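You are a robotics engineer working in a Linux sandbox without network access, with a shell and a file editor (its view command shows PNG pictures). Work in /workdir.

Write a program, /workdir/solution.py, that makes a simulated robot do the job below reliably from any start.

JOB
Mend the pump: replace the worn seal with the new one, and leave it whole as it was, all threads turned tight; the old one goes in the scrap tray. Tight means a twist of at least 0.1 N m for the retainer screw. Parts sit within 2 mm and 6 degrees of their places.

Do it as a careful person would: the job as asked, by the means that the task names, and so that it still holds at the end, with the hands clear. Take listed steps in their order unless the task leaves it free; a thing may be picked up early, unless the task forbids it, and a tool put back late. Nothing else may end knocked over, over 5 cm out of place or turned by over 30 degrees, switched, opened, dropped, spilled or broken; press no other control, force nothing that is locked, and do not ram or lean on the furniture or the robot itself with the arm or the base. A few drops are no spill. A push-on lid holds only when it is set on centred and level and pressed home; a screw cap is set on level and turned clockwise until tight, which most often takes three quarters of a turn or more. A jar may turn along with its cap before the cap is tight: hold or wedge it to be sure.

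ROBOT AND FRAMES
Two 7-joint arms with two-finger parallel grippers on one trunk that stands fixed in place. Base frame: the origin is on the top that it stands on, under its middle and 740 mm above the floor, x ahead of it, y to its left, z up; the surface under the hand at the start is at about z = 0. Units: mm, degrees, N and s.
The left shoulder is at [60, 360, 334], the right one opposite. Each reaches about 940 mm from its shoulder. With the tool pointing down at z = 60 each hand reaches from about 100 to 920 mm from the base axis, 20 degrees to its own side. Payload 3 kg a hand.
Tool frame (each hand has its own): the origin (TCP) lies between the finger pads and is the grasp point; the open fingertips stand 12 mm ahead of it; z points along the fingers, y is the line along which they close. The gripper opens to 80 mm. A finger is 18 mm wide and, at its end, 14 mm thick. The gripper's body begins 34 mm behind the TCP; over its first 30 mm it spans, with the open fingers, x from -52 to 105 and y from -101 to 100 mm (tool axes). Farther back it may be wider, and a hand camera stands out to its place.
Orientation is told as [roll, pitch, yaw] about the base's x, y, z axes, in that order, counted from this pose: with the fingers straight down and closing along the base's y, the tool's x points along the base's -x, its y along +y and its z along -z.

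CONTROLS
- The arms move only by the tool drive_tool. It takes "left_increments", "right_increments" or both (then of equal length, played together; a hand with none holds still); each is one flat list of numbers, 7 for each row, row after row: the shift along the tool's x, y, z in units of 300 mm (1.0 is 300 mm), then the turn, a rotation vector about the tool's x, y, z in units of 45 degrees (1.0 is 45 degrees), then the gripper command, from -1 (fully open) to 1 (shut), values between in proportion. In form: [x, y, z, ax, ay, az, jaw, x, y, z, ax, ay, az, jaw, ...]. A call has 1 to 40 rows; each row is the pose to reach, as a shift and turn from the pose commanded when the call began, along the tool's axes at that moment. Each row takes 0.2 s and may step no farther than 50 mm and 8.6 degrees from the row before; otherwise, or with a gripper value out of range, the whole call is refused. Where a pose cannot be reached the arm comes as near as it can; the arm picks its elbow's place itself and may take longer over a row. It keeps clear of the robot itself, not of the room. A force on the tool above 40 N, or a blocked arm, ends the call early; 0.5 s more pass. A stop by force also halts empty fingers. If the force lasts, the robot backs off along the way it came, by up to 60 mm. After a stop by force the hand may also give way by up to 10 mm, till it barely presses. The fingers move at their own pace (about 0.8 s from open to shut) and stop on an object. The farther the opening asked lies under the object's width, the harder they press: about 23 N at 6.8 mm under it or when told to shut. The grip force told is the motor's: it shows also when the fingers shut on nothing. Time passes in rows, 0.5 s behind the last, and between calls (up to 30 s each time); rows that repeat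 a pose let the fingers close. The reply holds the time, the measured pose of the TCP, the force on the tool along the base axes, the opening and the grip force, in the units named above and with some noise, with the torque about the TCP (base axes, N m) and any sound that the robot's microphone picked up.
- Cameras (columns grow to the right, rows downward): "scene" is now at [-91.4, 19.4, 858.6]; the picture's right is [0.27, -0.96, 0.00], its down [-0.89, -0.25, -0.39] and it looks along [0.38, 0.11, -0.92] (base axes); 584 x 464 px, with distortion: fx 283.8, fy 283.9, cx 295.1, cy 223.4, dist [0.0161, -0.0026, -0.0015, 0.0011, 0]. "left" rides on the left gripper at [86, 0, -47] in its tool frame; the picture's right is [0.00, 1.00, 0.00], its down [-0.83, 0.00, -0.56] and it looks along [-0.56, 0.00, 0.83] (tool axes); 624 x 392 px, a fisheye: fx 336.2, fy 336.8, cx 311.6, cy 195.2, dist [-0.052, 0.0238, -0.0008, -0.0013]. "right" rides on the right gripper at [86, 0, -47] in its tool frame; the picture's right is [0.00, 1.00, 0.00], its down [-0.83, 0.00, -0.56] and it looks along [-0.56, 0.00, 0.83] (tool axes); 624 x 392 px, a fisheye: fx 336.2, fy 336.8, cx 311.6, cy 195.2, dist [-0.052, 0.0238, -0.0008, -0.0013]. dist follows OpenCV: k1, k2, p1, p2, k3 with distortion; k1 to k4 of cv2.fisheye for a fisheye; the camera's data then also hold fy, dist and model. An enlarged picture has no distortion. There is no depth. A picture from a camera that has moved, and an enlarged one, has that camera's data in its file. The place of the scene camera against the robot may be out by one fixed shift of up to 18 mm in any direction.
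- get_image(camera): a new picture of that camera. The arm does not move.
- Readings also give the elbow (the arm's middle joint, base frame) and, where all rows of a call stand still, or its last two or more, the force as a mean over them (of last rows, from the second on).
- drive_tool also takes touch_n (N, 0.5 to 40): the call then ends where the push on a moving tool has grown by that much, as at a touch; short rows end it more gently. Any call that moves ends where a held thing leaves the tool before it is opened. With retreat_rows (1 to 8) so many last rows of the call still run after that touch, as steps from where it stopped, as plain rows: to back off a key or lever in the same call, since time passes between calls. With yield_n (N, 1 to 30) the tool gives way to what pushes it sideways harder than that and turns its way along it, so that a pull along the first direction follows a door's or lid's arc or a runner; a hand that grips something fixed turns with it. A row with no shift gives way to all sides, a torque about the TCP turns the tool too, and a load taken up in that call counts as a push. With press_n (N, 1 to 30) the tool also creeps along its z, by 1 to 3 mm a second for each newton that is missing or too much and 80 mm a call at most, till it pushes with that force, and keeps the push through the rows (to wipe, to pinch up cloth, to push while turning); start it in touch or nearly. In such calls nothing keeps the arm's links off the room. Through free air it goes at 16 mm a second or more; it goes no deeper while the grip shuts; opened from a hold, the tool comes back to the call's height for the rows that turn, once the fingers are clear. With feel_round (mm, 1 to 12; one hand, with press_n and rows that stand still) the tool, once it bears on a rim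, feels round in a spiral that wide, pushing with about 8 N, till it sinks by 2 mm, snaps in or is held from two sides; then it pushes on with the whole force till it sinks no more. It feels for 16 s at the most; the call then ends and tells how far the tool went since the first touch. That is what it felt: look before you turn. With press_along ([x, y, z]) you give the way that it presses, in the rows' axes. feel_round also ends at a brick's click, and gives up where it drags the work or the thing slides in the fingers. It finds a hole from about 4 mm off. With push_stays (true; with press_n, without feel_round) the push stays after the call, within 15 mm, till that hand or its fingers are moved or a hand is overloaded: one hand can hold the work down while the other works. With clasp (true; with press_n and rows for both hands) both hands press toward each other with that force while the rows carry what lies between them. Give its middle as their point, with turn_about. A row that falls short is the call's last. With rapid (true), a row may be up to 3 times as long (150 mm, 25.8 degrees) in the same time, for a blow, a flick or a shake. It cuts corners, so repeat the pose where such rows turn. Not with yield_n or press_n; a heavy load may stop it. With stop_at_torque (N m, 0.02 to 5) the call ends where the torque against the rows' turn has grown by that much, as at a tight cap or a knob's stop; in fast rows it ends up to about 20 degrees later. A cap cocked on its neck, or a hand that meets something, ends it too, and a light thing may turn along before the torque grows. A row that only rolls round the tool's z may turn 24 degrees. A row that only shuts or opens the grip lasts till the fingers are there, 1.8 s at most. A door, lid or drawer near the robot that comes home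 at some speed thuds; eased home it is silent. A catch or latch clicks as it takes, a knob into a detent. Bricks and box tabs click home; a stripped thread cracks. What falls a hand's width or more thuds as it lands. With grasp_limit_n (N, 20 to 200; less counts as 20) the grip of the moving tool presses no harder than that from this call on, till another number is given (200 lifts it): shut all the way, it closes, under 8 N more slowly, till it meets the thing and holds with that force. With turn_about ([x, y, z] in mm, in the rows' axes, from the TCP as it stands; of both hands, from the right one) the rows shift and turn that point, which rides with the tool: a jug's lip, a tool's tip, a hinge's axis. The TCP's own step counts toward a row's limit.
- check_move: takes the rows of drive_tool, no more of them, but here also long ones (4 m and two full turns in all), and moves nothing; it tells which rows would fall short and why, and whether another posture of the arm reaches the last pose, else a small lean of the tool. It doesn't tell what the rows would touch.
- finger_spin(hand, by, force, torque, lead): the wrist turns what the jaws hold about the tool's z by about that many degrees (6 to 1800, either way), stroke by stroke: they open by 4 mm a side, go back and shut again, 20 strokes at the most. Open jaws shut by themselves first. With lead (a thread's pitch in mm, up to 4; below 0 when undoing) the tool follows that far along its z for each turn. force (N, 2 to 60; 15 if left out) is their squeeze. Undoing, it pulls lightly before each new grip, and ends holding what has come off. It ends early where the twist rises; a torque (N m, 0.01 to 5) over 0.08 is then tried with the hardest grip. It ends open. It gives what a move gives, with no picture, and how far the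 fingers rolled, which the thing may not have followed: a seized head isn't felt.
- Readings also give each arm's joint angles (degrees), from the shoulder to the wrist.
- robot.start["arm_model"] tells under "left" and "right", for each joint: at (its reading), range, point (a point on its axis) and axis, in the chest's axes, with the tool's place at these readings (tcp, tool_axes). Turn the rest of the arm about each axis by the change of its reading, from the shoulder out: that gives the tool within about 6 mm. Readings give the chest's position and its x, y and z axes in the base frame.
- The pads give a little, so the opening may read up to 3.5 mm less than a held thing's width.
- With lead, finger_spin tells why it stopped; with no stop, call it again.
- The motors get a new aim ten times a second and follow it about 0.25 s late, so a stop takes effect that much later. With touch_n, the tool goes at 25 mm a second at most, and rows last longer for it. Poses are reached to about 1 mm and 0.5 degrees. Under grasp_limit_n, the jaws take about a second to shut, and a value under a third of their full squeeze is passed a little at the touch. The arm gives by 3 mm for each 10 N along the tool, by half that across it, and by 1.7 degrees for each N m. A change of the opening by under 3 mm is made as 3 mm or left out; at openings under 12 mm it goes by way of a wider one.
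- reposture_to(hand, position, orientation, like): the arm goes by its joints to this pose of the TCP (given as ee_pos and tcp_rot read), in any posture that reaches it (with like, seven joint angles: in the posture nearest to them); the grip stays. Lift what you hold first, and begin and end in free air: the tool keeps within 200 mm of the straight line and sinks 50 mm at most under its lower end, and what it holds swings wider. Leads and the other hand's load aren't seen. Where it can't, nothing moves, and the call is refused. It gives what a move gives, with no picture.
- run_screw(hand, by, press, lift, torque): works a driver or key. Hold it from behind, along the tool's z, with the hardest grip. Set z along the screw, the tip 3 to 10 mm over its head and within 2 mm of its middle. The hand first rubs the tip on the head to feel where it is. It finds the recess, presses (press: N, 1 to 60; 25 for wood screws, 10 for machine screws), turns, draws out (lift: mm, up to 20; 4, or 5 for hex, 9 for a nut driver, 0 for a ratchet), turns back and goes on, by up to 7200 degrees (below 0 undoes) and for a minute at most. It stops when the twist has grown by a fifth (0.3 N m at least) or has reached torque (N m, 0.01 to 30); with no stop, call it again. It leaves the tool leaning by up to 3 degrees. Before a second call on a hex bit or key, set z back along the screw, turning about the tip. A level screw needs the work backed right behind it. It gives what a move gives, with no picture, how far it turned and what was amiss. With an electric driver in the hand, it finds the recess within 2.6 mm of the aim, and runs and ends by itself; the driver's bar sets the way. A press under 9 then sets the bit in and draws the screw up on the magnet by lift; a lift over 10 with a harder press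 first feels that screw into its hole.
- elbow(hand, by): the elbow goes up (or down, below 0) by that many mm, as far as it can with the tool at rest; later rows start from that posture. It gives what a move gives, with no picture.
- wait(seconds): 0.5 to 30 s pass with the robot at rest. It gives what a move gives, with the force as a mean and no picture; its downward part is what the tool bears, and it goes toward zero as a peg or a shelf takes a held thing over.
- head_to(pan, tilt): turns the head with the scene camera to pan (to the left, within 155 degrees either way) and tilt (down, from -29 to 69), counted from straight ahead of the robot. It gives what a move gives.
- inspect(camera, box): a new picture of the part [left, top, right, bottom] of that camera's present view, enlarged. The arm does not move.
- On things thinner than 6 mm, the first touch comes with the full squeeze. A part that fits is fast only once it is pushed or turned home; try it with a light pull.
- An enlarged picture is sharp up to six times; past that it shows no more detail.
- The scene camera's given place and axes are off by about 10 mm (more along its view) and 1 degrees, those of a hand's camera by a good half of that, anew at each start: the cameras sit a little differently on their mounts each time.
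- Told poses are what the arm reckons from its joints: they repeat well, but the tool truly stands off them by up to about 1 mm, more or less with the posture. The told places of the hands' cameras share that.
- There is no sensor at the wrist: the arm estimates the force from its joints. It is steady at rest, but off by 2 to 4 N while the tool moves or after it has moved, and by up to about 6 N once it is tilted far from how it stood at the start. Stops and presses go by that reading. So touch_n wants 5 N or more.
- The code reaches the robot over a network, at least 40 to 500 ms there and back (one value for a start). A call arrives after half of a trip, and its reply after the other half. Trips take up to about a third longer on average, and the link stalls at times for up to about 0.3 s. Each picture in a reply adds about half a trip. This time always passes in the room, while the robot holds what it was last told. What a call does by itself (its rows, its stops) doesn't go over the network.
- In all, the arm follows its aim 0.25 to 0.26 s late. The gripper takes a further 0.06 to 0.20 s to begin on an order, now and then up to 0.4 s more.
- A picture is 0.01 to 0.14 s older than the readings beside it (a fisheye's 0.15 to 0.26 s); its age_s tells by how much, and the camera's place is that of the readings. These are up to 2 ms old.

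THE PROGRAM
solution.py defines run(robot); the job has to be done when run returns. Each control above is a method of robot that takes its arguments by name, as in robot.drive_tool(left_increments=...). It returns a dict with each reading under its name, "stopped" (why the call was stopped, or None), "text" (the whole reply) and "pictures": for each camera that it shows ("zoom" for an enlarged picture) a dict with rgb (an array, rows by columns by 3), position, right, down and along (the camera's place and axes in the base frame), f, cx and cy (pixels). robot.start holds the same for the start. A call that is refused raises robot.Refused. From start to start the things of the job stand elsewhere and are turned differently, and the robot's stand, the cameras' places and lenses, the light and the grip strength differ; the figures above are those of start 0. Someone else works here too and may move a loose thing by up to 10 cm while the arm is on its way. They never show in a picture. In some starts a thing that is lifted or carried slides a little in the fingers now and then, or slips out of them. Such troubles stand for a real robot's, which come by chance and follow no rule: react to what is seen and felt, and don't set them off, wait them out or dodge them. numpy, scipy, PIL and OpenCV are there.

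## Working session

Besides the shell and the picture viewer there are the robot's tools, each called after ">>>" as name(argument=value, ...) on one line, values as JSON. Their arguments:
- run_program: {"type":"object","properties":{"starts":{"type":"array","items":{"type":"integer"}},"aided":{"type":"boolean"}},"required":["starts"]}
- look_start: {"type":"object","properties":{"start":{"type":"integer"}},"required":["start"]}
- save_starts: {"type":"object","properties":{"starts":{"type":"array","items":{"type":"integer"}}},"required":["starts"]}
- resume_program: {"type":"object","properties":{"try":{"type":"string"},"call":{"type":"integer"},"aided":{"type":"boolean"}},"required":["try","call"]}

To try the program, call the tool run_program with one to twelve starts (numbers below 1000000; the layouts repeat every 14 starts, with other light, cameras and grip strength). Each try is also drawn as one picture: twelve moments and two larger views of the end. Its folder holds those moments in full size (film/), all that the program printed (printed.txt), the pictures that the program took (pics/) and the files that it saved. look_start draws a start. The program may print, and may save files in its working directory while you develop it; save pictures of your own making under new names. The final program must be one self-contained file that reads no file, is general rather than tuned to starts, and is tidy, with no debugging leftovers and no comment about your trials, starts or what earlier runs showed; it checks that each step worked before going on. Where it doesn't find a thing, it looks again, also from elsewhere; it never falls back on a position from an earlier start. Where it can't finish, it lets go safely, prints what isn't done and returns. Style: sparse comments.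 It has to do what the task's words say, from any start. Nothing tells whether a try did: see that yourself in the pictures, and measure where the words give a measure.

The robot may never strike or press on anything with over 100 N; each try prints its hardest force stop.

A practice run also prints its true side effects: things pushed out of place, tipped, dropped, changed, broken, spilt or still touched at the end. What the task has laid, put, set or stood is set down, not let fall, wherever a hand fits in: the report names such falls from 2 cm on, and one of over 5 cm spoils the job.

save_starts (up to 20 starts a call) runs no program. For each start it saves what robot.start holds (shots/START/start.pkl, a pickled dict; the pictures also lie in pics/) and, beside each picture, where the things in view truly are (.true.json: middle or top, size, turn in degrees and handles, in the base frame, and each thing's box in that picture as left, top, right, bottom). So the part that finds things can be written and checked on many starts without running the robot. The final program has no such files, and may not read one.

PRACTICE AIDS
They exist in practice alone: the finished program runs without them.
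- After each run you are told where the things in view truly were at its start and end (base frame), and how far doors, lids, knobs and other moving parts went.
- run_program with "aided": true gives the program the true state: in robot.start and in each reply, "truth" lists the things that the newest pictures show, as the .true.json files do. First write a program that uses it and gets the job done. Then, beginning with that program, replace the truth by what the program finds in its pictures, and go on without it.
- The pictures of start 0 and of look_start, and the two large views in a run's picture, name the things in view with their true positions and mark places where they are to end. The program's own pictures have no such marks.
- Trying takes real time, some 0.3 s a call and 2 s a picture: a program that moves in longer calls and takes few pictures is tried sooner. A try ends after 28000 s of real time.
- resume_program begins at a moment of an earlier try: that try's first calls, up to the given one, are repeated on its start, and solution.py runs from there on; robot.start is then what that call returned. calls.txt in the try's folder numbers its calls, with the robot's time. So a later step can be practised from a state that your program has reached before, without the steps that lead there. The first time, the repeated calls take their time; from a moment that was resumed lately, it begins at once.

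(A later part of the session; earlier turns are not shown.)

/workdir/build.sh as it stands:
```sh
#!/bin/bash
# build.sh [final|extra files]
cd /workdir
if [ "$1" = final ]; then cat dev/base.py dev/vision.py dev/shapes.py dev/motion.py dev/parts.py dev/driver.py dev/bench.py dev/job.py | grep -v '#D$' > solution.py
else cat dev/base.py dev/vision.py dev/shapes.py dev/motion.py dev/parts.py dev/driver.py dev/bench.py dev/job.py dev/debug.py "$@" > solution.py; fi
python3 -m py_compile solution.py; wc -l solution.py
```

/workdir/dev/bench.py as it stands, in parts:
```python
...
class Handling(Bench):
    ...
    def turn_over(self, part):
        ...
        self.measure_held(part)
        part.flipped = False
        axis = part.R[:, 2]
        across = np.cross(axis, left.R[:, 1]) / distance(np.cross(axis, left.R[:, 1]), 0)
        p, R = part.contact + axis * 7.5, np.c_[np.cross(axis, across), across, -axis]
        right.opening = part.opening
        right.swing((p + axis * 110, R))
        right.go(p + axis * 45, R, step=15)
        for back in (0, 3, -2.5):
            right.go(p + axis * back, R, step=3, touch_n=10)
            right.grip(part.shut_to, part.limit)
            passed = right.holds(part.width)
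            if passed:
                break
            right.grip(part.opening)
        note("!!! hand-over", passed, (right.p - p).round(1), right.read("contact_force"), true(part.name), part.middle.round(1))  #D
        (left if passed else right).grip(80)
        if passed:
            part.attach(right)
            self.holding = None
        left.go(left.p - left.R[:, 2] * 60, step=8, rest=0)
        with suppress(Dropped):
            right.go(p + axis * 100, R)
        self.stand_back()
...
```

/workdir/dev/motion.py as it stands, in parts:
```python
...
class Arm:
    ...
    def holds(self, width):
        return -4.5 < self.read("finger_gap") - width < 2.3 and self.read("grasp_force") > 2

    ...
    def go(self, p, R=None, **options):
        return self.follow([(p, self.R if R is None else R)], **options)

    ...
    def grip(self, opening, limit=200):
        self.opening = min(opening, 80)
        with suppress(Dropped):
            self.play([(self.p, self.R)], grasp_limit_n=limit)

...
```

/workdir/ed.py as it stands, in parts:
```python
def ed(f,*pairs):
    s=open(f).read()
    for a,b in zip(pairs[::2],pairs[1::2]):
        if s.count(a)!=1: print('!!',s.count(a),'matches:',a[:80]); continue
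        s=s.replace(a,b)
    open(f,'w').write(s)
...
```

```bash
cd /workdir && cat dev/bench.py dev/debug.py dev/drops.py
```

```text
class Bench:
    """What is known of the bench, and how the left hand gets about over it and finds the parts."""

    def __init__(self, robot):
        self.link = Link(robot)
        self.left, self.right = Arm(self.link, "left"), Arm(self.link, "right")
        self.cylinder = Part("cylinder", CYLINDER, [(57, 22), (57, 30)], CYLINDER_SEAT, clear=42, limit=200)
        self.retainer = Part("retainer", RETAINER, [(25.4, 11.8), (38.7, 4)], RETAINER_SEAT, clear=13)
        self.screw = Part("screw", SCREW, [(10.8, 23), (6, 5)], SCREW_ENTERED, clear=9, sure=3.8)
        self.worn = Part("worn seal", SEAL, [(42.2, 4), (42.2, 4.5)], SEAL_SEAT, clear=6, shut_to=40.5)
        self.new = Part("new seal", SEAL, [(42.2, 4), (42.2, 4.5)], SEAL_SEAT, clear=6, shut_to=40.5)
        self.posts = [(self.left.shoulder, 100, 450), (self.right.shoulder, 100, 450), (self.left.chest, 70, 900)]
        self.holding = None

    def others(self, part):
        return [other for other in (self.cylinder, self.retainer, self.worn, self.new)
                if other is not part and other.p is not None]

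    def stand_back(self):
        arm = self.left
        if arm.p[2] < 280:
            self.hop(at_height(arm.p, 300) if self.far(arm.p) else self.pump + [130, 0, 300], arm.R)
        if np.abs(arm.q - PARK).max() < 30:
            arm.follow(arm.joint_way(WAITING))
        elif np.abs(arm.q - WAITING).max() > 15:
            arm.swing(arm.pose_at(WAITING))

    def park(self):
        self.stand_back()
        self.left.follow(self.left.joint_way(PARK))
        self.left.reposture(PARK)

    def come_to_pump(self):
        self.stand_back()
        self.left.swing((self.pump + [20, 0, 280], frame(WORK_YAW)))

    def towards(self, p):
        return bearing(p - self.left.shoulder)

    def round_shoulder(self, towards, radius):
        return at_height(self.left.shoulder + heading(towards) * radius, 320)

    def far(self, p):
        """Whether a place is on the left, where tall things stand."""
        return self.towards(p) > -35

    def hop(self, p, R):
        arm = self.left
        way = np.linspace(*(at_height(end, max(end[2], 200)) for end in (arm.p, p)), 15)
        low = not self.far(arm.p) and all(self.has_room(*pose) for pose in product(way, (arm.R, R)))
        arm.hop(p, R, 200 if low else 300)

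    def turn_hand(self, p, R):
        """Readies the left hand for a pose. It makes its large turns only in the open."""
        arm = self.left
        far = self.far(arm.p), self.far(p)
        if any(far) and distance(arm.p[:2], p[:2]) > 120 or angle_between(arm.R, R) > 30:
            start, end = (self.round_shoulder(self.towards(end), 340) if beyond else self.pump + [130, -40, 230]
                          for end, beyond in zip((arm.p, p), far))
            self.hop(start, arm.R)
            arm.swing(*[(self.round_shoulder(-20, 380), frame(-60))] * (far[0] != far[1]), (end, R))

    def travel(self, p, R):
        arm = self.left
        if distance(arm.p[:2], p[:2]) < 25 and angle_between(arm.R, R) < 12:
            return arm.go(p, R)
        self.turn_hand(p, R)
        if not self.far(p):
            return self.hop(p, R)
        arm.hop(at_height(p, max(p[2], 300)), R, 300)
        if p[2] < 299 and arm.go(p, R, step=5, touch_n=10):
            raise Trouble("something is in the left hand's way")

    def clearance(self, points):
        """How far points stay from the bench, its back and the pump's body."""
        x, y, z = ((points - self.left.level(self.pump, 0)) @ turned(self.pump_turn)).T
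        gaps = [np.max([x0 - x, x - x1, y0 - y, y - y1, z - top], 0) for x0, x1, y0, y1, top in PUMP_BOXES]
        return min(np.min(gaps), z.min() + 3.5, FARTHEST - points[..., 0].max())

    def has_room(self, p, R, part=None, margins=(0.5, 5)):
        """Whether the hand, open for a part, is clear of the pump, the robot's stand and the other parts."""
        posts = self.posts + [(self.pump + heading(self.pump_turn) * side, 4, 126) for side in (34, -34)]
        posts += [(self.pump, 21.5, SEAL_SEAT)] + [other.post for other in self.others(part or self.holding)]
        for outline, margin in zip(hand_outline(part.opening if part else 80), margins):
            points = p + outline @ R.T
            gaps = [np.maximum(distance(points[:, :2], c[:2]) - radius, points[:, 2] - top) for c, radius, top in posts]
            if min(np.min(gaps), self.clearance(points)) < margin:
                return False
        return True

    def has_posture(self, p, R):
        """Whether the left arm reaches a pose with its elbow and wrist clear of the pump."""
        q = self.left.posture(p, R)
        return (distance(self.left.pose_at(q)[0], p) < 1 and q[1] < 72 and abs(q[2]) < 20
                and self.clearance(self.left.wrist_at(q)) > 45)

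    def choose(self, poses, part=None):
        """The first of the tool poses that has room and that the left arm reaches from above."""
        arm, refused = self.left, []
        for margins, (p, R) in product([(0.5, 5), (-2, 0)], poses):
            tried = any(distance(p, p1) < 15 and angle_between(R, R1) < 12 for p1, R1 in refused)
            if len(refused) < 120 and not tried and self.has_room(p, R, part, margins):
                if self.has_posture(p, R):
                    self.turn_hand(p, R)
                    if arm.can_reach(*[(at_height(p, z), R) for z in np.linspace(max(p[2], 200), p[2], 4)]):
                        return p, R
                note("refused", p.round(), angles(R).round())  #D
                refused.append((p, R))
        raise Trouble(f"the {part.name if part else 'place'} is out of reach")

    def find_pump(self):
        scene = View(self.link.now["pictures"]["scene"])
        for pan in (-10, -30, 30, None):
            for p in sweep(scene, CYLINDER, vec(330, 0, CYLINDER_SEAT), 400, 3):
                reed = find_reed(self.link.zoom("scene", scene, p + UP * 48.4, 40), p + UP * 48.4)
                if reed:
                    return scene, reed.centre
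            if pan is None:
                raise Trouble("the pump is not to be found")
            self.link("head_to", pan=pan, tilt=67)
            scene = self.link.look("scene")

    def survey(self):
        """Finds the pump, trues both hand cameras on it and keeps pictures of the undisturbed bench."""
        scene, mark = self.find_pump()
        self.right.swing((mark + [150, -100, 190], frame(30)))
        top, _ = self.right.calibrate(mark, RIGHT_SIGHTINGS)
        self.right.go(top + [110, -80, 200], frame(150))
        self.right.swing(AWAY)
        self.left.swing(self.left.pose_at(MIDWAY))
        top, self.pump_turn = self.left.calibrate(at_height(top, mark[2]), LEFT_SIGHTINGS)
        self.pump, self.overviews, taken = at_height(top, 0), [], []
        self.cylinder.stands_at(self.left.level(top, CYLINDER_SEAT), turned(self.pump_turn))
        for wish in ([240, -130, 0], [150, -20, 0], [250, 0, 0]):
            taken.append(free_spot(scene, at_height(mark, 0) + wish, taken))
        self.cylinder.rest, self.retainer.rest, spare = (self.left.level(spot + top - mark, 0) for spot in taken)
        self.screw.rest = self.worn.rest = self.new.rest = spare
        for shift, R in OVERVIEWS:
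            self.left.hop(self.pump + shift, R, 250)
            self.overviews.insert(0, (self.pump + shift, R, self.left.look()))
        self.tint = mat_tint(self.overviews[0][2], spare)

    def locate(self, part, spread=8):
        """Measures a part close to where it should be."""
        view, spin = part.seen_by(self.left), 8 * (part.shape is CYLINDER)
        freedom = [5, 5, 5, 8, 8, spin] if part.strayed else [spread, spread, 0, 0, 0, spin]
        fit = Fit(view, part.shape, part.p, freedom, part.R, part.shape.height / 2)
        if fit.clarity < 2.5 or not part.looks_right(view, fit):
            return False
        part.p, part.R = fit.p, fit.R
        self.settle(part, view)
        return True

    def settle(self, part, view):
        """Slides a part that seems to be about on the bench along the line of sight till it is."""
        gap, sight = part.points[:, 2].min() - self.left.table, part.p - view.eye
        if gap < (7 if part is self.screw else 2.5):
            part.p = part.p - sight * gap / sight[2]

    def look_down(self, near, aside, radius):
        """An enlarged picture of a place, with the left camera so far aside from over it."""
        frames = [frame(self.towards(near) + turn, 25) for turn in (250, 200, 300, 70)]
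        poses = [(at_height(near + aside - R @ CAMERA, z), R) for R in frames for z in (240, 300)]
        self.travel(*self.choose([(p, R) for p, R in poses if p[2] >= 300 or not self.far(p)]))
        return self.left.zoom(near, radius)

    def lookouts(self, near):
        """Pictures of the whole bench, first where a thing was lost, each with the earlier one from there."""
        beyond = [(self.round_shoulder(towards, 330), frame(towards - 110, 25), None) for towards in (-20, 20, 55)]
        beyond.sort(key=lambda stance: distance(stance[0], near))
        for p, R, before in beyond + self.overviews if self.far(near) else self.overviews + beyond:
            self.travel(p, R)
            yield self.left.look(), before

    def examine(self, part, near, half):
        """Looks at a place from two sides for a part that lies in any way."""
        out = heading(bearing(near - self.pump - [0, np.clip((near - self.pump)[1], 0, 120), 0])) * 40 * (near[2] < 100)
        views = [self.look_down(near, out + heading(self.towards(near) + 20) * side, part.shape.radius + 1.3 * half[0])
                 for side in (55, -55)]
        shape = BARREL if part.shape is CYLINDER else part.shape
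        return [(fit, views) for fit in find_poses(views, shape, near, half)
                if self.clearance(fit.p + shape.points @ fit.R.T) > -9 and part.looks_right(views[0], fit)][:1]

    def likely_places(self, part):
        """Places where the bench has changed or shows the part's rim, each with the box to search there."""
        arm = self.left
        known = [(other.middle, 18) for other in self.others(part)] + [(c, radius + 30) for c, radius, _ in self.posts]
        on_pump = [(arm.level(self.pump + [0, 10, 0], 122 + part.shape.height / 2), [56, 56, 32])]
        if part is self.screw:
            on_pump.clear()
        elif distance(arm.p[:2], self.pump[:2]) < 20:
            yield on_pump.pop()
        for view, before in self.lookouts(arm.p):
            bench = arm.level(arm.p, 0)
            places = islands(view, self.tint, bench + UP * 10, part.size)
            if part is not self.screw:
                places += list(sweep(view, part.shape, bench, 300, 2))
            if before:
                ignored = [(self.pump + UP * 130, 50)] + [(o.middle, o.shape.radius) for o in self.others(part)]
                places[:0] = changes(before, view, bench + UP * 12, part.shape.radius, ignored)
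            for place in places:
                fresh = all(distance(place[:2], spot[:2]) > radius for spot, radius in known)
                if fresh and self.clearance(arm.level(place, 30)) > -5 and in_the_open(view, self.tint, place, part.size / 2):
                    known.append((place, 18))
                    yield arm.level(place, 10 + part.shape.rims[0][0] / 2), [26, 26, 20]
            if before and on_pump:
                yield on_pump.pop()

    def search(self, part):
        note("!!! search", part.name)  #D
        found = []
        if distance(self.right.p, HOLDING[0]) < 20:
            with suppress(Dropped):
                self.right.go(*ASIDE, step=20)
        for near, half in self.likely_places(part):
            with suppress(Trouble):
                found += self.examine(part, near, half)
            note("place", near.round(), [round(fit.clarity, 1) for fit, _ in found])  #D
            if any(fit.clarity > part.sure for fit, _ in found):
                break
        fit, views = max(found, key=lambda sighting: sighting[0].clarity, default=(None, None))
        if not fit or fit.clarity < 0.75 * part.sure:
            raise Trouble(f"the {part.name} is not to be found")
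        part.p, part.R, part.strayed, part.views = fit.p, fit.R, True, views + [self.left.look()]
        if part.shape is CYLINDER:
            spins = [Fit(views, TRIM, fit.p, [1, 1, 1, 0, 0, 6], fit.R @ turned(spin)) for spin in range(0, 180, 10)]
            part.R = max(spins, key=lambda spun: spun.clarity).R
        part.flipped = tilt(fit.R) > 110
        self.settle(part, views[0])
        note("!!! found", part.name, part.middle.round(1), round(tilt(part.R)), round(fit.score, 2), true(part.name))  #D


class Handling(Bench):
    """Picking parts up, standing them upright and setting them down."""

    def grasps(self, part, failed):
        """Tool poses that close across the part, the squarest and least hemmed in first."""
        towards, spin, options = self.towards(part.p), bearing(part.R[:, 0]) + WORK_YAW, []
        cramped = part.p[2] < 100 and distance(part.p[:2], self.right.shoulder[:2]) < 310
        wanted = towards - 110 if self.far(part.p) else 185 if cramped else WORK_YAW
        bare = bare_bench(part.views, self.tint)
        for turn, pitch in product(range(0, 360, 5), range(-110, 111, 5)):
            R = part.face @ frame(turn, pitch)
            yaw, lean = yaw_of(R), 180 - tilt(R)
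            if abs(R[2, 1]) > 0.4 or lean > 52 or any(angle_between(R, other) < 25 for other in failed):
                continue
            cost = 2 * abs(pitch) + lean + 100 * abs(R[2, 1]) + 0.1 * abs(wrap(yaw - wanted))
            if part.shape is CYLINDER and tilt(part.face) < 45:
                cost += abs(wrap(turn, 180)) if part.flipped else 0.5 * abs(wrap(yaw - spin, 180))
            p = part.contact - R[:, 2] * 9
            tips, body = (p + outline @ R.T for outline in hand_outline(part.opening))
            p = p + max(0, self.left.table + 0.7 - tips[:, 2].min()) * at_height(1.4 * R[:, 2], 1)
            if part.strayed and p[2] < 60:
                cost -= 200 * bare(tips).mean() + 60 * bare(body[:56]).mean()
            options.append((cost, p, R))
        return [option[1:] for option in sorted(options, key=lambda option: option[0])]

    def grasp(self, part):
        arm, failed = self.left, []
        for _ in range(6):
            arm.opening, contact = part.opening, part.contact
            if self.seated(part):
                p, R = contact + UP * 9, frame(WORK_YAW + self.pump_turn)
            else:
                p, R = self.choose(self.grasps(part, failed), part)
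            self.travel(p + UP * 45, R)
            if not self.locate(part):
                self.search(part)
                continue
            p = p + (part.contact - contact) * [1, 1, part.points[:, 2].min() > arm.table + 1]
            arm.go(p + UP * 35, R, step=8, rest=0)
            if arm.go(p, R, step=4, touch_n=12):
                arm.rise(0.5)
            if arm.p[2] - p[2] < 4:
                arm.grip(part.shut_to, part.limit)
                if arm.holds(part.width):
                    return self.take_hold(part)
                arm.grip(part.opening)
            note("!!! grasp failed", part.name, (arm.p - p).round(1))  #D
            failed.append(R)
            arm.rise(45, step=10)
        raise Trouble(f"the {part.name} cannot be gripped")

    def seated(self, part):
        return distance(part.p, self.left.level(self.pump, part.seat)) < 9 and tilt(part.R) < 5

    def take_hold(self, part):
        """Counts the part's turn about its axis so that the hand comes to the pump at its working yaw."""
        spin = bearing(part.R.T @ self.left.R[:, 1]) - 90 - WORK_YAW
        part.R = part.R @ turned(spin - wrap(spin, 180) * (part.shape is CYLINDER))
        part.attach(self.left)
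        self.holding = part

    def check(self, part, arm=None):
        if not (arm or self.left).holds(part.width):
            raise Dropped(f"the {part.name} left the hand")

    def lift(self, part):
        self.left.rise(10, step=1.5, rest=0)
        self.left.rise(part.clear + 5 + 20 * part.strayed, step=6, rest=0)
        self.check(part)

    def measure_held(self, part):
        """Sees how the part sits in the fingers, in case it has slid."""
        self.check(part)
        part.track(self.left)
        view, spin, sag = part.seen_by(self.left), 8 * (part.shape is CYLINDER), part.shape.height / 8
        fit = Fit(view, part.shape, part.p, [3, 3, 0, 0, 0, spin], part.R)
        slid = Fit(view, part.shape, part.p - UP * sag, [7, 7, 6 + sag, 10, 10, spin], part.R, part.grips[0][1])
        if slid.score > max(fit.score + (0.15 if distance(slid.p, fit.p) > 2.7 else 0.35), 0.4):
            note("slid", part.name, (slid.p - part.p).round(1), round(tilt(slid.R)))  #D
            fit = slid
        if fit.score > 0.33:
            part.p, part.R = fit.p, fit.R
            part.attach(self.left)

    def lower(self, part, arm, p, R):
        """Brings the held part down by touch."""
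        arm.go(p + UP * (10 + part.shape.height / 4), R, step=15, rest=0)
        self.check(part, arm)
        for _ in range(2):
            arm.go(p - UP * 5, R, step=1.5, touch_n=5, rest=0)
            if arm.p[2] - p[2] < 2:
                break
        note("down", part.name, round(arm.p[2] - p[2], 1), angles(R).round())  #D

    def release(self, part, arm, opening=None):
        part.track(arm)
        arm.grip(opening or part.opening)
        self.holding = None
        arm.rise(48, step=10)

    def slant(self, part):
        """The hand's pitch that would bring the held part level."""
        axis = part.turn[:, 2] * (-1 if part.flipped else 1)
        return float(np.degrees(np.arctan2(axis[0], -axis[2])))

    def set_aside(self, part):
        """Sets the held part level on the bench, or else lays it so that the next grip can."""
        arm, slant, yaws = self.left, self.slant(part), (WORK_YAW, 210, 30)
        if abs(slant) > 58 or part is self.screw:
            slant, yaws = slant - 90 * np.sign(slant), (210, 30) if slant > 0 else (30, 210)
        frames = [frame(yaw, slant * share) for share in np.linspace(1, 0, 11) for yaw in yaws]
        p, R = self.choose([part.resting_pose(part.rest, R) for R in frames], part)
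        self.travel(p + UP * 50, R)
        self.lower(part, arm, p, R)
        self.release(part, arm)
        if tilt(part.R) < 10:
            part.stands_at(arm.level(part.p, 0), turned(bearing(part.R[:, 0])))
            if self.locate(part):
                return
        self.search(part)

    def turn_over(self, part):
        """Passes a part that is upside down to the right hand, which stands it on the bench."""
        left, right = self.left, self.right
        self.stand_back()
        left.swing(HAND_OVER)
        self.measure_held(part)
        part.flipped = False
        axis = part.R[:, 2]
        across = np.cross(axis, left.R[:, 1]) / distance(np.cross(axis, left.R[:, 1]), 0)
        p, R = part.contact + axis * 7.5, np.c_[np.cross(axis, across), across, -axis]
        right.opening = part.opening
        right.swing((p + axis * 110, R))
        right.go(p + axis * 45, R, step=15)
        right.go(p, R, step=3, touch_n=10)
        right.grip(part.shut_to, part.limit)
        passed = right.holds(part.width)
        note("!!! hand-over", passed, (right.p - p).round(1), right.read("contact_force"), true(part.name), part.middle.round(1))  #D
        (left if passed else right).grip(80)
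        if passed:
            part.attach(right)
            self.holding = None
        left.go(left.p - left.R[:, 2] * 60, step=8, rest=0)
        with suppress(Dropped):
            right.go(p + axis * 100, R)
        self.stand_back()
        if passed:
            with suppress(Dropped):
                p, R = part.resting_pose(right.level(part.rest, 0), frame(35))
                right.swing((p + UP * 200, R))
                self.lower(part, right, p, R)
                self.release(part, right)
        right.opening, part.flipped = 80, not passed
        right.rise(max(300 - right.p[2], 10))
        right.swing(AWAY)
        self.come_to_pump()
        self.search(part) if passed else self.set_aside(part)


# ---- development only
import traceback, pickle, re
np.set_printoptions(suppress=True, legacy="1.25")
_LOG = open("log.txt","w")
DBG = dict(n=0, truth={}, prev={}, fits=[])
def log(*a):
    print(*a, file=_LOG); _LOG.flush()
def note(*a):
    log(f"   >>{DBG['n']}",*a)
def true(name):
    t=DBG["truth"].get({"cylinder":"finned cylinder","retainer":"seal retainer","screw":"retainer screw"}.get(name,name)); return t and (t.get("centre") or t.get("top"), t.get("tilt"))
def true_tip(arm,R):
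    t=DBG["truth"].get("electric cross screwdriver shaft"); return t and ((vec(*t["pivot"])-arm.p)@R).round(1)
_call = Link.__call__
def _logged(self, name, **args):
    DBG["n"] += 1
    try:
        o = _call(self, name, **args)
    except self.robot.Refused as e:
        log(DBG["n"], name, "REFUSED", e); raise
    for t in o.get("truth") or []:
        DBG["truth"][t["name"]] = t
    h = args.get("hand") or ("left" if "left_increments" in args else "right" if "right_increments" in args else None)
    if name == "check_move": log(DBG["n"], name, o["text"][:200])
    elif h:
        extra = [l[:160] for l in o["text"].split("\n") if not l.startswith(("clock","left_","right_","chest","head pan","stopped in","stops so far")) and "joints allow" not in l]
        opts = {k: v for k, v in args.items() if not k.endswith("increments") and k not in ("hand","position","orientation","like","press_along")}
        log(DBG["n"], name[:5], h[0], o["clock"], o[h+"_ee_pos"], o[h+"_tcp_rot"], "F", o[h+"_contact_force"], "Tz", o[h+"_ft_torque"][2], "g", o[h+"_finger_gap"], o[h+"_grasp_force"], "q", [round(x) for x in o[h+"_joint angles"]], opts or "", str(o["stopped"] or "")[:110], extra or "")
    elif name in ("inspect", "get_image"):
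        log(DBG["n"], name, args.get("camera"))
    ch = []
    for t in o.get("truth") or []:
        if "shaft" in t["name"]: continue
        s = (t.get("centre") or t.get("top"), t.get("yaw"), t.get("tilt")) if "now" not in t else t["now"]
        key = t["name"] + str("top" in t)
        if DBG["prev"].get(key) != s: ch.append(f"{t['name'][:14]} {s}")
        DBG["prev"][key] = s
    if ch: log("      T:", "; ".join(ch))
    return o
Link.__call__ = _logged
_fit = Fit.__init__
def _fitted(self, view, shape, p, spread, *a, **k):
    _fit(self, view, shape, p, spread, *a, **k)
    name = next((n for n, v in globals().items() if v is shape), "?")
    DBG["fits"].append(dict(n=DBG["n"], shape=name, p=p, spread=spread, args=a, fp=self.p, fR=self.R, score=self.score))
    if not isinstance(view, list): log(f"   fit{DBG['n']}", name, len(spread), self.p.round(1), (self.p-p).round(1), "tilt", round(tilt(self.R)), "yaw", round(bearing(self.R[:,0]),1), "score", round(self.score,2))
Fit.__init__ = _fitted
_run = run
def run(robot):
    try: _run(robot)
    except Exception: log(traceback.format_exc()); print(traceback.format_exc()[-300:])
    pickle.dump(DBG["fits"], open("fits.pkl","wb"))


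# practice harness: opens the fingers during carries
H=dict(job=None,plan=None,rng=None)
PARTS=("cylinder","retainer","worn seal","new seal"); CHANCE=0.4; EDGE=0.35
_carry=Job.carry
def carry(self,part,deliver):
    H["job"]=self
    if H["rng"] is None: H["rng"]=np.random.default_rng(int(abs(self.link.robot.start["pictures"]["scene"]["position"][0]*1000)))
    r=H["rng"]; H["plan"]=None
    if part.name in PARTS and r.random()<CHANCE:
        H["plan"]=["edge",r.uniform(2,60)] if r.random()<EDGE else ["path",r.uniform(20,1100 if part is self.worn else 280)]
    return _carry(self,part,deliver)
Job.carry=carry
_play=Arm.play
def play(self,poses,**options):
    plan=H["plan"]
    if plan and self.side=="left" and H["job"].holding and not options:
        p,R=self.p,self.R; C=H["job"].pump
        for k,(p1,R1) in enumerate(poses):
            d=distance(p,p1); r0,r1=distance(p[:2],C[:2]),distance(p1[:2],C[:2]); s=None
            if plan[0]=="edge" and (r0-plan[1])*(r1-plan[1])<0 and d>5: s=(plan[1]-r0)/(r1-r0)
            if plan[0]=="path":
                plan[1]-=d
                if plan[1]<0 and d>5: s=1
            if s is not None:
                H["plan"]=None; at=p+(p1-p)*s; v=(p1-p)/d*H["rng"].uniform(2,12)
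                _play(self,poses[:k]+[(at-v*0.7,R1)]); self.opening=80
                note("!!! INJECT",plan[0],(at-C).round())
                _play(self,[(at+v*j,R1) for j in (0.3,1.3,2.3)])
                raise Dropped("injected")
            p=p1
    return _play(self,poses,**options)
Arm.play=play
```

```bash
cd /workdir && cat ed.py ev.sh nt.sh && python3 - <<'E'
from ed import *
ed('dev/bench.py','''        right.go(p, R, step=3, touch_n=10)
        right.grip(part.shut_to, part.limit)
        passed = right.holds(part.width)
''','''        for back in (0, 3, -2.5):
            right.go(p + axis * back, R, step=3, touch_n=10)
            right.grip(part.shut_to, part.limit)
            passed = right.holds(part.width)
            if passed:
                break
            right.grip(part.opening)
''')
E
./build.sh
```

```text
def ed(f,*pairs):
    s=open(f).read()
    for a,b in zip(pairs[::2],pairs[1::2]):
        if s.count(a)!=1: print('!!',s.count(a),'matches:',a[:80]); continue
        s=s.replace(a,b)
    open(f,'w').write(s)
def cut(f,a,b,new):
    s=open(f).read(); i=s.index(a); j=s.index(b,i+1) if b else len(s); open(f,'w').write(s[:i]+new+s[j:])
./nt.sh $1 '!!!|held' | sed -E 's/[0-9]+ held [a-z ]+ -?[01] [01] False\|//g; s/[0-9]+ !!! search[^|]*\|//g; s/(INJECT[^|]*)\|[0-9]+ !!! dropped[^|]*/\1/g; s/!!! //g; s/\.0([],])/\1/g; s/hand-over (True|False)[^|]*/HO \1/g'
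grep -lE "hardest press|leant on" runs/$1*/log.txt
for f in runs/$1*/log.txt; do n=$(grep "passed its limit" $f | grep -oE '^[0-9]+' | tr '\n' ' '); [ -n "$n" ] && echo "force stop $f $n"; done; true
#!/bin/bash
# nt.sh runprefix pattern
for d in /workdir/runs/$1*; do echo -n "${d##*_start}: "; grep -E "^   (>>|fit)" $d/log.txt | grep -E -- "$2" | sed 's/^   >>//; s/^   fit/f/; s/ tilt 0//; s/  */ /g; s/\[ /[/g; s/ \]/]/g' | tr '\n' '|'; echo; done
1660 solution.py
```

>>> run_program(starts=[126,127,128,129,130,131,132,133,134,135,136,137], aided=true)

```text
start 126: the program ran to its end; ended at 665 s after 314 calls; force stops 0; side effects: none; picture: runs/036_start126/film.png
truly, at the start (base frame, mm): new seal middle [250.0, -260.0, 20.0], turned -90.0 degrees; finned cylinder middle [190.0, -40.0, 134.0], turned -90.0 degrees; scrap tray top [250.0, 600.0, 4.0], turned -180.0 degrees; cup seal leaflet middle [483.0, 404.0, 133.0], turned -93.0 degrees; electric cross screwdriver middle [211.0, 390.0, 159.0], turned -90.0 degrees
truly, at the end (base frame, mm): new seal middle [191.0, -40.0, 134.0], turned -156.0 degrees; seal retainer middle [191.0, -40.0, 139.0], turned -90.0 degrees; finned cylinder middle [191.0, -40.0, 134.0], turned -90.0 degrees; retainer screw middle [191.0, -40.0, 137.0], turned 164.0 degrees; worn seal middle [255.0, 601.0, 8.0], turned 147.0 degrees; scrap tray top [250.0, 604.0, 4.0], turned -180.0 degrees; returned twin pump middle [182.0, 20.0, 120.0], turned -90.0 degrees; cross screwdriver middle [159.0, -224.0, 15.0], turned -97.0 degrees
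truly, parts that move: way bar (green end pushed in: it drives in; red: o slides from -5 (shut) to 5 (open) mm: -5 at the start, -5 to 5 on the way, -5 at the end; electric cross screwdriver shaft turns from 0 (shut) to 360 (open) degrees: -0 at the start, -0 to 6844 on the way, 4506.3 at the end
The pump is mended.

start 127: the program ran to its end; ended at 625 s after 298 calls; force stops 0; side effects: none; picture: runs/036_start127/film.png
truly, at the start (base frame, mm): new seal middle [250.0, -260.0, 20.0], turned -90.0 degrees; finned cylinder middle [190.0, -40.0, 134.0], turned -90.0 degrees; scrap tray top [250.0, 600.0, 4.0], turned -180.0 degrees; cup seal leaflet middle [497.0, 444.0, 133.0], turned -79.0 degrees; electric cross screwdriver middle [211.0, 390.0, 159.0], turned -90.0 degrees; tool block middle [210.0, 390.0, 35.0], turned -90.0 degrees; returned twin pump middle [181.0, 20.0, 120.0], turned -90.0 degrees
truly, at the end (base frame, mm): new seal middle [190.0, -39.0, 134.0], turned -156.0 degrees; seal retainer middle [190.0, -40.0, 139.0], turned -91.0 degrees; finned cylinder middle [190.0, -40.0, 134.0], turned -90.0 degrees; retainer screw middle [190.0, -40.0, 137.0], turned -102.0 degrees; worn seal middle [257.0, 600.0, 8.0], turned 149.0 degrees; scrap tray top [250.0, 600.0, 4.0], turned 180.0 degrees; returned twin pump middle [181.0, 20.0, 120.0], turned -90.0 degrees; cross screwdriver middle [132.0, -203.0, 15.0], turned -65.0 degrees
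truly, parts that move: way bar (green end pushed in: it drives in; red: o slides from -5 (shut) to 5 (open) mm: -5 at the start, -5 to 5 on the way, -5 at the end; electric cross screwdriver shaft turns from 0 (shut) to 360 (open) degrees: -0 at the start, -0 to 6227.9 on the way, 3983.5 at the end
The pump is mended.

start 128: the program ran to its end; ended at 616 s after 288 calls; force stops 0; side effects: none; picture: runs/036_start128/film.png
truly, at the start (base frame, mm): new seal middle [250.0, -310.0, 20.0], turned -90.0 degrees; finned cylinder middle [190.0, -90.0, 134.0], turned -90.0 degrees; scrap tray top [250.0, 550.0, 4.0], turned -180.0 degrees; cup seal leaflet middle [473.0, 410.0, 133.0], turned -89.0 degrees; electric cross screwdriver middle [211.0, 340.0, 159.0], turned -90.0 degrees
truly, at the end (base frame, mm): new seal middle [190.0, -90.0, 134.0], turned -156.0 degrees; seal retainer middle [190.0, -91.0, 139.0], turned -93.0 degrees; finned cylinder middle [190.0, -90.0, 134.0], turned -91.0 degrees; retainer screw middle [190.0, -90.0, 137.0], turned 61.0 degrees; worn seal middle [252.0, 551.0, 8.0], turned 150.0 degrees; scrap tray top [250.0, 553.0, 4.0], turned 180.0 degrees; returned twin pump middle [181.0, -30.0, 120.0], turned -90.0 degrees; cross screwdriver middle [163.0, -285.0, 15.0], turned -90.0 degrees; electric cross screwdriver middle [211.0, 338.0, 159.0], turned -91.0 degrees
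truly, parts that move: way bar (green end pushed in: it drives in; red: o slides from -5 (shut) to 5 (open) mm: -5 at the start, -5 to 5 on the way, -5 at the end; electric cross screwdriver shaft turns from 0 (shut) to 360 (open) degrees: -0 at the start, -0 to 6754.4 on the way, 4520.7 at the end
The pump is mended.

start 129: the program ran to its end; ended at 522 s after 274 calls; force stops 0; side effects: rs block power is still touched; picture: runs/036_start129/film.png
truly, at the start (base frame, mm): new seal middle [250.0, -260.0, 20.0], turned -90.0 degrees; finned cylinder middle [190.0, -40.0, 134.0], turned -90.0 degrees; scrap tray top [250.0, 600.0, 4.0], turned -180.0 degrees; cup seal leaflet middle [492.0, 430.0, 133.0], turned -96.0 degrees; electric cross screwdriver middle [211.0, 390.0, 159.0], turned -90.0 degrees
truly, at the end (base frame, mm): new seal middle [190.0, -40.0, 134.0], turned -155.0 degrees; seal retainer middle [190.0, -41.0, 139.0], turned -91.0 degrees; finned cylinder middle [428.0, -174.0, 24.0], turned -88.0 degrees; retainer screw middle [190.0, -40.0, 137.0], turned 108.0 degrees; worn seal middle [256.0, 602.0, 8.0], turned 150.0 degrees; scrap tray top [250.0, 603.0, 4.0], turned -180.0 degrees; way bar (green end pushed in: it drives in; red: o middle [353.0, -12.0, 365.0], slid to -5.0 (shut -5.0, open 5.0); electric cross screwdriver middle [383.0, 28.0, 366.0], turned -167.0 degrees; electric cross screwdriver shaft middle [313.0, -48.0, 363.0], turned to 4871.5 degrees (shut 0.0, open 360.0); returned twin pump middle [181.0, 20.0, 120.0], turned -90.0 degrees
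truly, parts that move: way bar (green end pushed in: it drives in; red: o slides from -5 (shut) to 5 (open) mm: -5 at the start, -5 to 5 on the way, -5 at the end; electric cross screwdriver shaft turns from 0 (shut) to 360 (open) degrees: -0 at the start, -0 to 7158 on the way, 4871.5 at the end
Stopped: the left arm falls short. Not done: put the driver back, refit the cylinder.

start 130: the program ran to its end; ended at 521 s after 300 calls; force stops 0; side effects: rs worn was dropped, not set down; picture: runs/036_start130/film.png
truly, at the start (base frame, mm): new seal middle [250.0, -260.0, 20.0], turned -90.0 degrees; finned cylinder middle [190.0, -40.0, 134.0], turned -90.0 degrees; cup seal leaflet middle [514.0, 377.0, 133.0], turned -100.0 degrees; electric cross screwdriver middle [211.0, 390.0, 159.0], turned -90.0 degrees
truly, at the end (base frame, mm): new seal middle [191.0, -40.0, 134.0], turned -156.0 degrees; seal retainer middle [190.0, -40.0, 139.0], turned -90.0 degrees; finned cylinder middle [191.0, -40.0, 134.0], turned -90.0 degrees; retainer screw middle [190.0, -40.0, 137.0], turned -112.0 degrees; worn seal middle [255.0, 598.0, 8.0], turned 147.0 degrees; scrap tray top [250.0, 600.0, 4.0], turned 180.0 degrees; returned twin pump middle [181.0, 20.0, 120.0], turned -90.0 degrees; cross screwdriver middle [150.0, -240.0, 15.0], turned -97.0 degrees
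truly, parts that move: way bar (green end pushed in: it drives in; red: o slides from -5 (shut) to 5 (open) mm: -5 at the start, -5 to 5 on the way, -5 at the end; electric cross screwdriver shaft turns from 0 (shut) to 360 (open) degrees: -0 at the start, -0 to 6216 on the way, 4010.8 at the end
The pump is mended.

start 131: the program ran to its end; ended at 1069 s after 522 calls; force stops 0; side effects: none; picture: runs/036_start131/film.png
truly, at the start (base frame, mm): new seal middle [250.0, -260.0, 20.0], turned -90.0 degrees; finned cylinder middle [190.0, -40.0, 134.0], turned -90.0 degrees; scrap tray top [250.0, 600.0, 4.0], turned 180.0 degrees; cup seal leaflet middle [574.0, 384.0, 133.0], turned -91.0 degrees; electric cross screwdriver middle [211.0, 390.0, 159.0], turned -90.0 degrees; returned twin pump middle [181.0, 20.0, 120.0], turned -90.0 degrees; tool block middle [210.0, 390.0, 35.0], turned -90.0 degrees
truly, at the end (base frame, mm): new seal middle [190.0, -40.0, 134.0], turned -159.0 degrees; seal retainer middle [190.0, -40.0, 139.0], turned -91.0 degrees; finned cylinder middle [190.0, -40.0, 134.0], turned -91.0 degrees; retainer screw middle [190.0, -40.0, 137.0], turned 73.0 degrees; worn seal middle [256.0, 600.0, 8.0], turned 150.0 degrees; scrap tray top [250.0, 600.0, 4.0], turned 180.0 degrees; returned twin pump middle [181.0, 20.0, 120.0], turned -90.0 degrees; cross screwdriver middle [74.0, -158.0, 15.0], turned -90.0 degrees; electric cross screwdriver middle [208.0, 388.0, 159.0], turned -90.0 degrees
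truly, parts that move: way bar (green end pushed in: it drives in; red: o slides from -5 (shut) to 5 (open) mm: -5 at the start, -5 to 5 on the way, -5 at the end; electric cross screwdriver shaft turns from 0 (shut) to 360 (open) degrees: -0 at the start, -0 to 6045.1 on the way, 3820.7 at the end
The pump is mended.

start 132: the program ran to its end; ended at 549 s after 309 calls; force stops 0; side effects: none; picture: runs/036_start132/film.png
truly, at the start (base frame, mm): new seal middle [250.0, -260.0, 20.0], turned -90.0 degrees; finned cylinder middle [190.0, -40.0, 134.0], turned -90.0 degrees; scrap tray top [250.0, 600.0, 4.0], turned -180.0 degrees; cup seal leaflet middle [478.0, 365.0, 133.0], turned -103.0 degrees; electric cross screwdriver middle [211.0, 390.0, 159.0], turned -90.0 degrees; way bar (green end pushed in: it drives in; red: o middle [216.0, 390.0, 108.0], slid to -5.0 (shut -5.0, open 5.0); electric cross screwdriver shaft middle [210.0, 390.0, 55.0], turned to -0.0 degrees (shut 0.0, open 360.0); tool block middle [210.0, 390.0, 35.0], turned -90.0 degrees
truly, at the end (base frame, mm): new seal middle [191.0, -41.0, 134.0], turned -155.0 degrees; seal retainer middle [191.0, -41.0, 139.0], turned -91.0 degrees; finned cylinder middle [191.0, -41.0, 134.0], turned -91.0 degrees; retainer screw middle [191.0, -41.0, 137.0], turned -121.0 degrees; worn seal middle [255.0, 603.0, 8.0], turned 149.0 degrees; scrap tray top [250.0, 604.0, 4.0], turned -180.0 degrees; returned twin pump middle [182.0, 19.0, 120.0], turned -90.0 degrees; cross screwdriver middle [133.0, -209.0, 15.0], turned -101.0 degrees; electric cross screwdriver middle [213.0, 390.0, 159.0], turned -91.0 degrees
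truly, parts that move: way bar (green end pushed in: it drives in; red: o slides from -5 (shut) to 5 (open) mm: -5 at the start, -5 to 5 on the way, -5 at the end; electric cross screwdriver shaft turns from 0 (shut) to 360 (open) degrees: -0 at the start, -0 to 9092.6 on the way, 6868.2 at the end
The pump is mended.

start 133: the program ran to its end; ended at 539 s after 300 calls; force stops 0; side effects: none; picture: runs/036_start133/film.png
truly, at the start (base frame, mm): new seal middle [250.0, -260.0, 20.0], turned -90.0 degrees; finned cylinder middle [190.0, -40.0, 134.0], turned -90.0 degrees; scrap tray top [250.0, 600.0, 4.0], turned 180.0 degrees; cup seal leaflet middle [454.0, 336.0, 133.0], turned -80.0 degrees; electric cross screwdriver middle [211.0, 390.0, 159.0], turned -90.0 degrees
truly, at the end (base frame, mm): new seal middle [190.0, -41.0, 134.0], turned -155.0 degrees; seal retainer middle [190.0, -40.0, 139.0], turned -90.0 degrees; finned cylinder middle [189.0, -41.0, 134.0], turned -90.0 degrees; retainer screw middle [190.0, -40.0, 137.0], turned -43.0 degrees; worn seal middle [255.0, 603.0, 8.0], turned 149.0 degrees; scrap tray top [250.0, 603.0, 4.0], turned -180.0 degrees; returned twin pump middle [181.0, 20.0, 120.0], turned -90.0 degrees; cross screwdriver middle [93.0, -196.0, 15.0], turned -69.0 degrees; electric cross screwdriver middle [212.0, 391.0, 159.0], turned -90.0 degrees
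truly, parts that move: way bar (green end pushed in: it drives in; red: o slides from -5 (shut) to 5 (open) mm: -5 at the start, -5 to 5 on the way, -5 at the end; electric cross screwdriver shaft turns from 0 (shut) to 360 (open) degrees: -0 at the start, -0 to 4837.2 on the way, 2618.5 at the end
The pump is mended.

start 134: the program ran to its end; ended at 588 s after 282 calls; force stops 0; side effects: none; picture: runs/036_start134/film.png
truly, at the start (base frame, mm): new seal middle [250.0, -260.0, 20.0], turned -90.0 degrees; finned cylinder middle [190.0, -40.0, 134.0], turned -90.0 degrees; scrap tray top [250.0, 600.0, 4.0], turned -180.0 degrees; cup seal leaflet middle [443.0, 465.0, 133.0], turned -97.0 degrees; electric cross screwdriver middle [211.0, 390.0, 159.0], turned -90.0 degrees
truly, at the end (base frame, mm): new seal middle [190.0, -40.0, 134.0], turned -156.0 degrees; seal retainer middle [190.0, -40.0, 139.0], turned -91.0 degrees; finned cylinder middle [190.0, -41.0, 134.0], turned -90.0 degrees; retainer screw middle [190.0, -40.0, 137.0], turned -95.0 degrees; worn seal middle [256.0, 599.0, 8.0], turned 149.0 degrees; scrap tray top [250.0, 600.0, 4.0], turned 180.0 degrees; returned twin pump middle [181.0, 20.0, 120.0], turned -90.0 degrees; cross screwdriver middle [140.0, -216.0, 15.0], turned -83.0 degrees
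truly, parts that move: way bar (green end pushed in: it drives in; red: o slides from -5 (shut) to 5 (open) mm: -5 at the start, -5 to 5 on the way, -5 at the end; electric cross screwdriver shaft turns from 0 (shut) to 360 (open) degrees: -0 at the start, -0 to 6593.7 on the way, 4326 at the end
The pump is mended.

start 135: the program ran to its end; ended at 154 s after 73 calls; force stops 0; side effects: none; picture: runs/036_start135/film.png
truly, at the start (base frame, mm): new seal middle [250.0, -260.0, 20.0], turned -90.0 degrees; finned cylinder middle [190.0, -40.0, 134.0], turned -90.0 degrees; cup seal leaflet middle [519.0, 352.0, 133.0], turned -89.0 degrees
truly, at the end (base frame, mm): new seal middle [250.0, -260.0, 20.0], turned -90.0 degrees; seal retainer middle [190.0, -40.0, 139.0], turned -90.0 degrees; finned cylinder middle [430.0, -169.0, 24.0], turned -90.0 degrees; retainer screw middle [190.0, -40.0, 137.0], turned -90.0 degrees; worn seal middle [190.0, -40.0, 134.0], turned -90.0 degrees; scrap tray top [250.0, 600.0, 4.0], turned -180.0 degrees; cup seal leaflet middle [519.0, 352.0, 133.0], turned -89.0 degrees; electric cross screwdriver middle [211.0, 390.0, 159.0], turned -90.0 degrees
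truly, parts that move: way bar (green end pushed in: it drives in; red: o slides from -5 (shut) to 5 (open) mm: -5 at the start, -5 to -5 on the way, -5 at the end; electric cross screwdriver shaft turns from 0 (shut) to 360 (open) degrees: -0 at the start, -0 to -0 on the way, -0 at the end
Stopped: the right arm falls short. Not done: undo the screw, take off the retainer, scrap the worn seal, fit the new seal, refit the retainer, tighten the screw, put the driver back, refit the cylinder.

start 136: the program ran to its end; ended at 645 s after 345 calls; force stops 0; side effects: none; picture: runs/036_start136/film.png
truly, at the start (base frame, mm): new seal middle [250.0, -260.0, 20.0], turned -90.0 degrees; finned cylinder middle [190.0, -40.0, 134.0], turned -90.0 degrees; scrap tray top [250.0, 600.0, 4.0], turned -180.0 degrees; cup seal leaflet middle [513.0, 336.0, 133.0], turned -84.0 degrees; electric cross screwdriver middle [211.0, 390.0, 159.0], turned -90.0 degrees; way bar (green end pushed in: it drives in; red: o middle [216.0, 390.0, 108.0], slid to -5.0 (shut -5.0, open 5.0); electric cross screwdriver shaft middle [210.0, 390.0, 55.0], turned to -0.0 degrees (shut 0.0, open 360.0); tool block middle [210.0, 390.0, 35.0], turned -90.0 degrees
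truly, at the end (base frame, mm): new seal middle [189.0, -40.0, 134.0], turned -157.0 degrees; finned cylinder middle [189.0, -40.0, 134.0], turned -90.0 degrees; worn seal middle [253.0, 601.0, 8.0], turned 146.0 degrees; scrap tray top [250.0, 604.0, 4.0], turned -180.0 degrees; returned twin pump middle [181.0, 20.0, 120.0], turned -90.0 degrees; cross screwdriver middle [96.0, -192.0, 15.0], turned -59.0 degrees; electric cross screwdriver middle [210.0, 388.0, 159.0], turned -90.0 degrees
truly, parts that move: way bar (green end pushed in: it drives in; red: o slides from -5 (shut) to 5 (open) mm: -5 at the start, -5 to 5 on the way, -5 at the end; electric cross screwdriver shaft turns from 0 (shut) to 360 (open) degrees: -0 at the start, -0 to 6297.9 on the way, 4076.7 at the end
The pump is mended.

start 137: the program ran to its end; ended at 570 s after 291 calls; force stops 0; side effects: none; picture: runs/036_start137/film.png
truly, at the start (base frame, mm): new seal middle [250.0, -310.0, 20.0], turned -90.0 degrees; finned cylinder middle [190.0, -90.0, 134.0], turned -90.0 degrees; scrap tray top [250.0, 550.0, 4.0], turned 180.0 degrees; cup seal leaflet middle [522.0, 214.0, 133.0], turned -77.0 degrees; electric cross screwdriver middle [211.0, 340.0, 159.0], turned -90.0 degrees; returned twin pump middle [181.0, -30.0, 120.0], turned -90.0 degrees; way bar (green end pushed in: it drives in; red: o middle [216.0, 340.0, 108.0], slid to -5.0 (shut -5.0, open 5.0)
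truly, at the end (base frame, mm): new seal middle [191.0, -90.0, 134.0], turned -156.0 degrees; seal retainer middle [191.0, -90.0, 139.0], turned -90.0 degrees; finned cylinder middle [191.0, -90.0, 134.0], turned -91.0 degrees; retainer screw middle [191.0, -90.0, 137.0], turned -178.0 degrees; worn seal middle [254.0, 552.0, 8.0], turned 150.0 degrees; scrap tray top [250.0, 552.0, 4.0], turned 180.0 degrees; returned twin pump middle [182.0, -30.0, 120.0], turned -90.0 degrees; cross screwdriver middle [39.0, -181.0, 15.0], turned -83.0 degrees; electric cross screwdriver middle [211.0, 342.0, 159.0], turned -90.0 degrees
truly, parts that move: way bar (green end pushed in: it drives in; red: o slides from -5 (shut) to 5 (open) mm: -5 at the start, -5 to 5 on the way, -5 at the end; electric cross screwdriver shaft turns from 0 (shut) to 360 (open) degrees: -0 at the start, -0 to 5790 on the way, 3556.6 at the end
The pump is mended.
```

```bash
cd /workdir && ./ev.sh 036; cat lg.py; grep -B14 -A14 Traceback runs/036_start135/log.txt | cut -c1-330
```

```text
126: 
127: 
128: 
129: 247 dropped driver [401.6 -82.3 483.8]|267 green [0 -34 0] [0 17 0] [17 0 0]|
130: 129 dropped worn seal [252.3 600.5 174.7]|142 found worn seal [255.8 597.2 6.4] 4 0.79 ([255, 598, 8], 0)|
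131: 46 dropped cylinder [340.5 -121.4 201.2]|69 found cylinder [238.3 -214.3 33.1] 149 0.68 ([240, -215, 37], 148)|100 grasp failed cylinder [-4.5 -1.5 22.8]|125 found cylinder [207.5 -213.8 29.9] 79 0.53 ([208, -214, 30], 79)|137 held cylinder 50 15 False|315 dropped driver [500.8 -154.7 409.9]|334 green [0 19 0] [5 0 0] [0 14 0]|339 dropped driver [418.8 -559.8 420.2]|360 green [0 0 10] [0 0 0] [0 0 10]|371 hand-over [390.7 -10.1 560.1] [389.4 -9.7 556.6] ([391, -6, 491], 5)|435 dropped driver [411.2 -59.5 439.1]|456 green [0 -34 0] [0 17 0] [17 0 0]|467 hand-over [390.6 -10.2 560.3] [390. -10.1 557.9] ([389, -11, 493], 1)|
132: 
133: 
134: 
135: 
136: 291 dropped cylinder [352. -130.9 201.7]|303 found cylinder [423.2 -155.8 26.8] 2 0.63 ([424, -155, 24], 0)|313 dropped cylinder [421.8 -156.5 110.7]|325 found cylinder [420. -158.1 26.2] 1 0.59 ([423, -157, 24], 0)|
137: 
import sys,re,os
d=sys.argv[1]; rng=[tuple(map(int,r.split('-'))) for r in sys.argv[2].split(',')]
keep=sys.argv[3].split(',') if len(sys.argv)>3 else ['zzz']
n=0
for l in open(f'/workdir/runs/{d}/log.txt'):
    l=l.rstrip()
    m=re.match(r'(\d+) ',l)
    if m: n=int(m.group(1))
    if re.match(r"Traceback|  File|    [a-z~^(]|     +[~^]|$",l): continue
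    if not any(a<=n<=b for a,b in rng) or l.startswith('....'): continue
    if re.match(r'\d+ (inspect|get_image)',l): l=l[:len(m.group(1))+4]
    if l.startswith('      T:'):
        it=[x for x in l[9:].split('; ') if any(k in x for k in keep)]
        if not it: continue
        l='  T: '+'; '.join(it)
    l=re.sub(r'stopped in row (\d+) \(.*? hand\): (the force on the tool )?',r'STOP\1 ',l)
    l=l.replace('changed by as much as was asked','touch'); l=re.sub(r'; the commanded pose.*?( \[|$)',r'\1',l)
    l=re.sub(r'(left|right) hand out of reach, approached as far as the arm can','OOR',l)
    l=re.sub(r" ?\[?hardest press of base, trunk or arm so far: (\d+) N.\]?",r" HP\1",l)
    if 'Q' not in os.environ: l=re.sub(r' q \[.*?\]','',l); l=re.sub(r' Tz \S+','',l)
    l=l.replace('.0,',',').replace('.0]',']').replace(', ',',').replace('drive ','').replace("'",'').replace(' tilt 0','')
    print(re.sub(' +',' ',l).replace('[ ','[')[:260])
54 drive l 111.3 [98.5, 350.3, 628.6] [-35.2, 29.8, -69.7] F [0.6, -2.5, -0.6] Tz -0.27 g 75.8 0.0 q [24, -50, -5, 115, 5, 160, -33]   
55 drive r 115.5 [410.1, -57.6, 440.2] [-0.1, -5.8, 139.8] F [-0.1, -1.1, 0.3] Tz 0.06 g 80.0 0.1 q [13, -19, 22, 121, 13, 78, -108]   
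56 repos r 117.3 [409.9, -57.7, 440.2] [-0.1, -5.8, 139.8] F [-0.5, -1.1, 1.3] Tz 0.11 g 80.0 0.0 q [38, -17, 0, 121, 6, 77, -103]   
57 drive r 120.2 [249.6, 200.5, 350.2] [0.2, 0.0, 180.0] F [0.7, -2.2, 1.2] Tz 0.0 g 80.0 0.1 q [53, 7, 19, 107, -3, 66, -107]   
58 get_image right
      T: seal retainer ([190.0, -40.0, 139.0], -90.0, 0); retainer screw ([190.0, -40.0, 137.0], -90.0, 0); worn seal ([190.0, -40.0, 134.0], -90.0, 0)
59 inspect right
60 drive r 123.5 [226.0, 312.1, 310.4] [0.0, -5.9, 179.5] F [-1.3, -1.0, 1.5] Tz 0.01 g 80.0 0.2 q [59, 29, 21, 82, -4, 71, -101]   
      T: scrap tray ([250.0, 600.0, 15.0], -90.0, 0)
61 repos r 126.1 [226.8, 312.0, 310.5] [0.2, -5.6, 179.5] F [-1.0, -1.5, -0.2] Tz -0.02 g 80.0 0.0 q [27, 53, 74, 80, -45, 83, -81]   
62 drive r 128.1 [209.9, 391.2, 271.5] [-0.1, -6.0, 179.7] F [0.0, -1.4, 1.5] Tz -0.03 g 80.0 0.1 q [48, 64, 64, 53, -48, 87, -85]   
63 inspect right
   >>63 cross [210.3 391.4 226.2] -0.3
64 drive r 129.8 [209.8, 391.2, 271.5] [-0.2, -6.0, 179.6] F [0.0, -1.4, 1.5] Tz -0.03 g 80.0 0.1 q [48, 64, 64, 53, -48, 87, -85]   ['right hand out of reach, approached as far as the arm can: row 1 (row 1: the arm would meet the other arm; short by 27.0 mm and 0.0 degrees)']
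Traceback (most recent call last):
  File "solution.py", line 1599, in run
    todo[0][1]()
    ~~~~~~~~~~^^
  File "solution.py", line 1567, in <lambda>
    ("undo the screw", lambda: driver.use(driver.drive, False)),
                               ~~~~~~~~~~^^^^^^^^^^^^^^^^^^^^^
  File "solution.py", line 853, in use
    self.fetch()
    ~~~~~~~~~~^^
  File "solution.py", line 845, in fetch
    self.take_from_block()
    ~~~~~~~~~~~~~~~~~~~~^^
  File "solution.py", line 773, in take_from_block
    if self.grip(cross[0], self.R):
```

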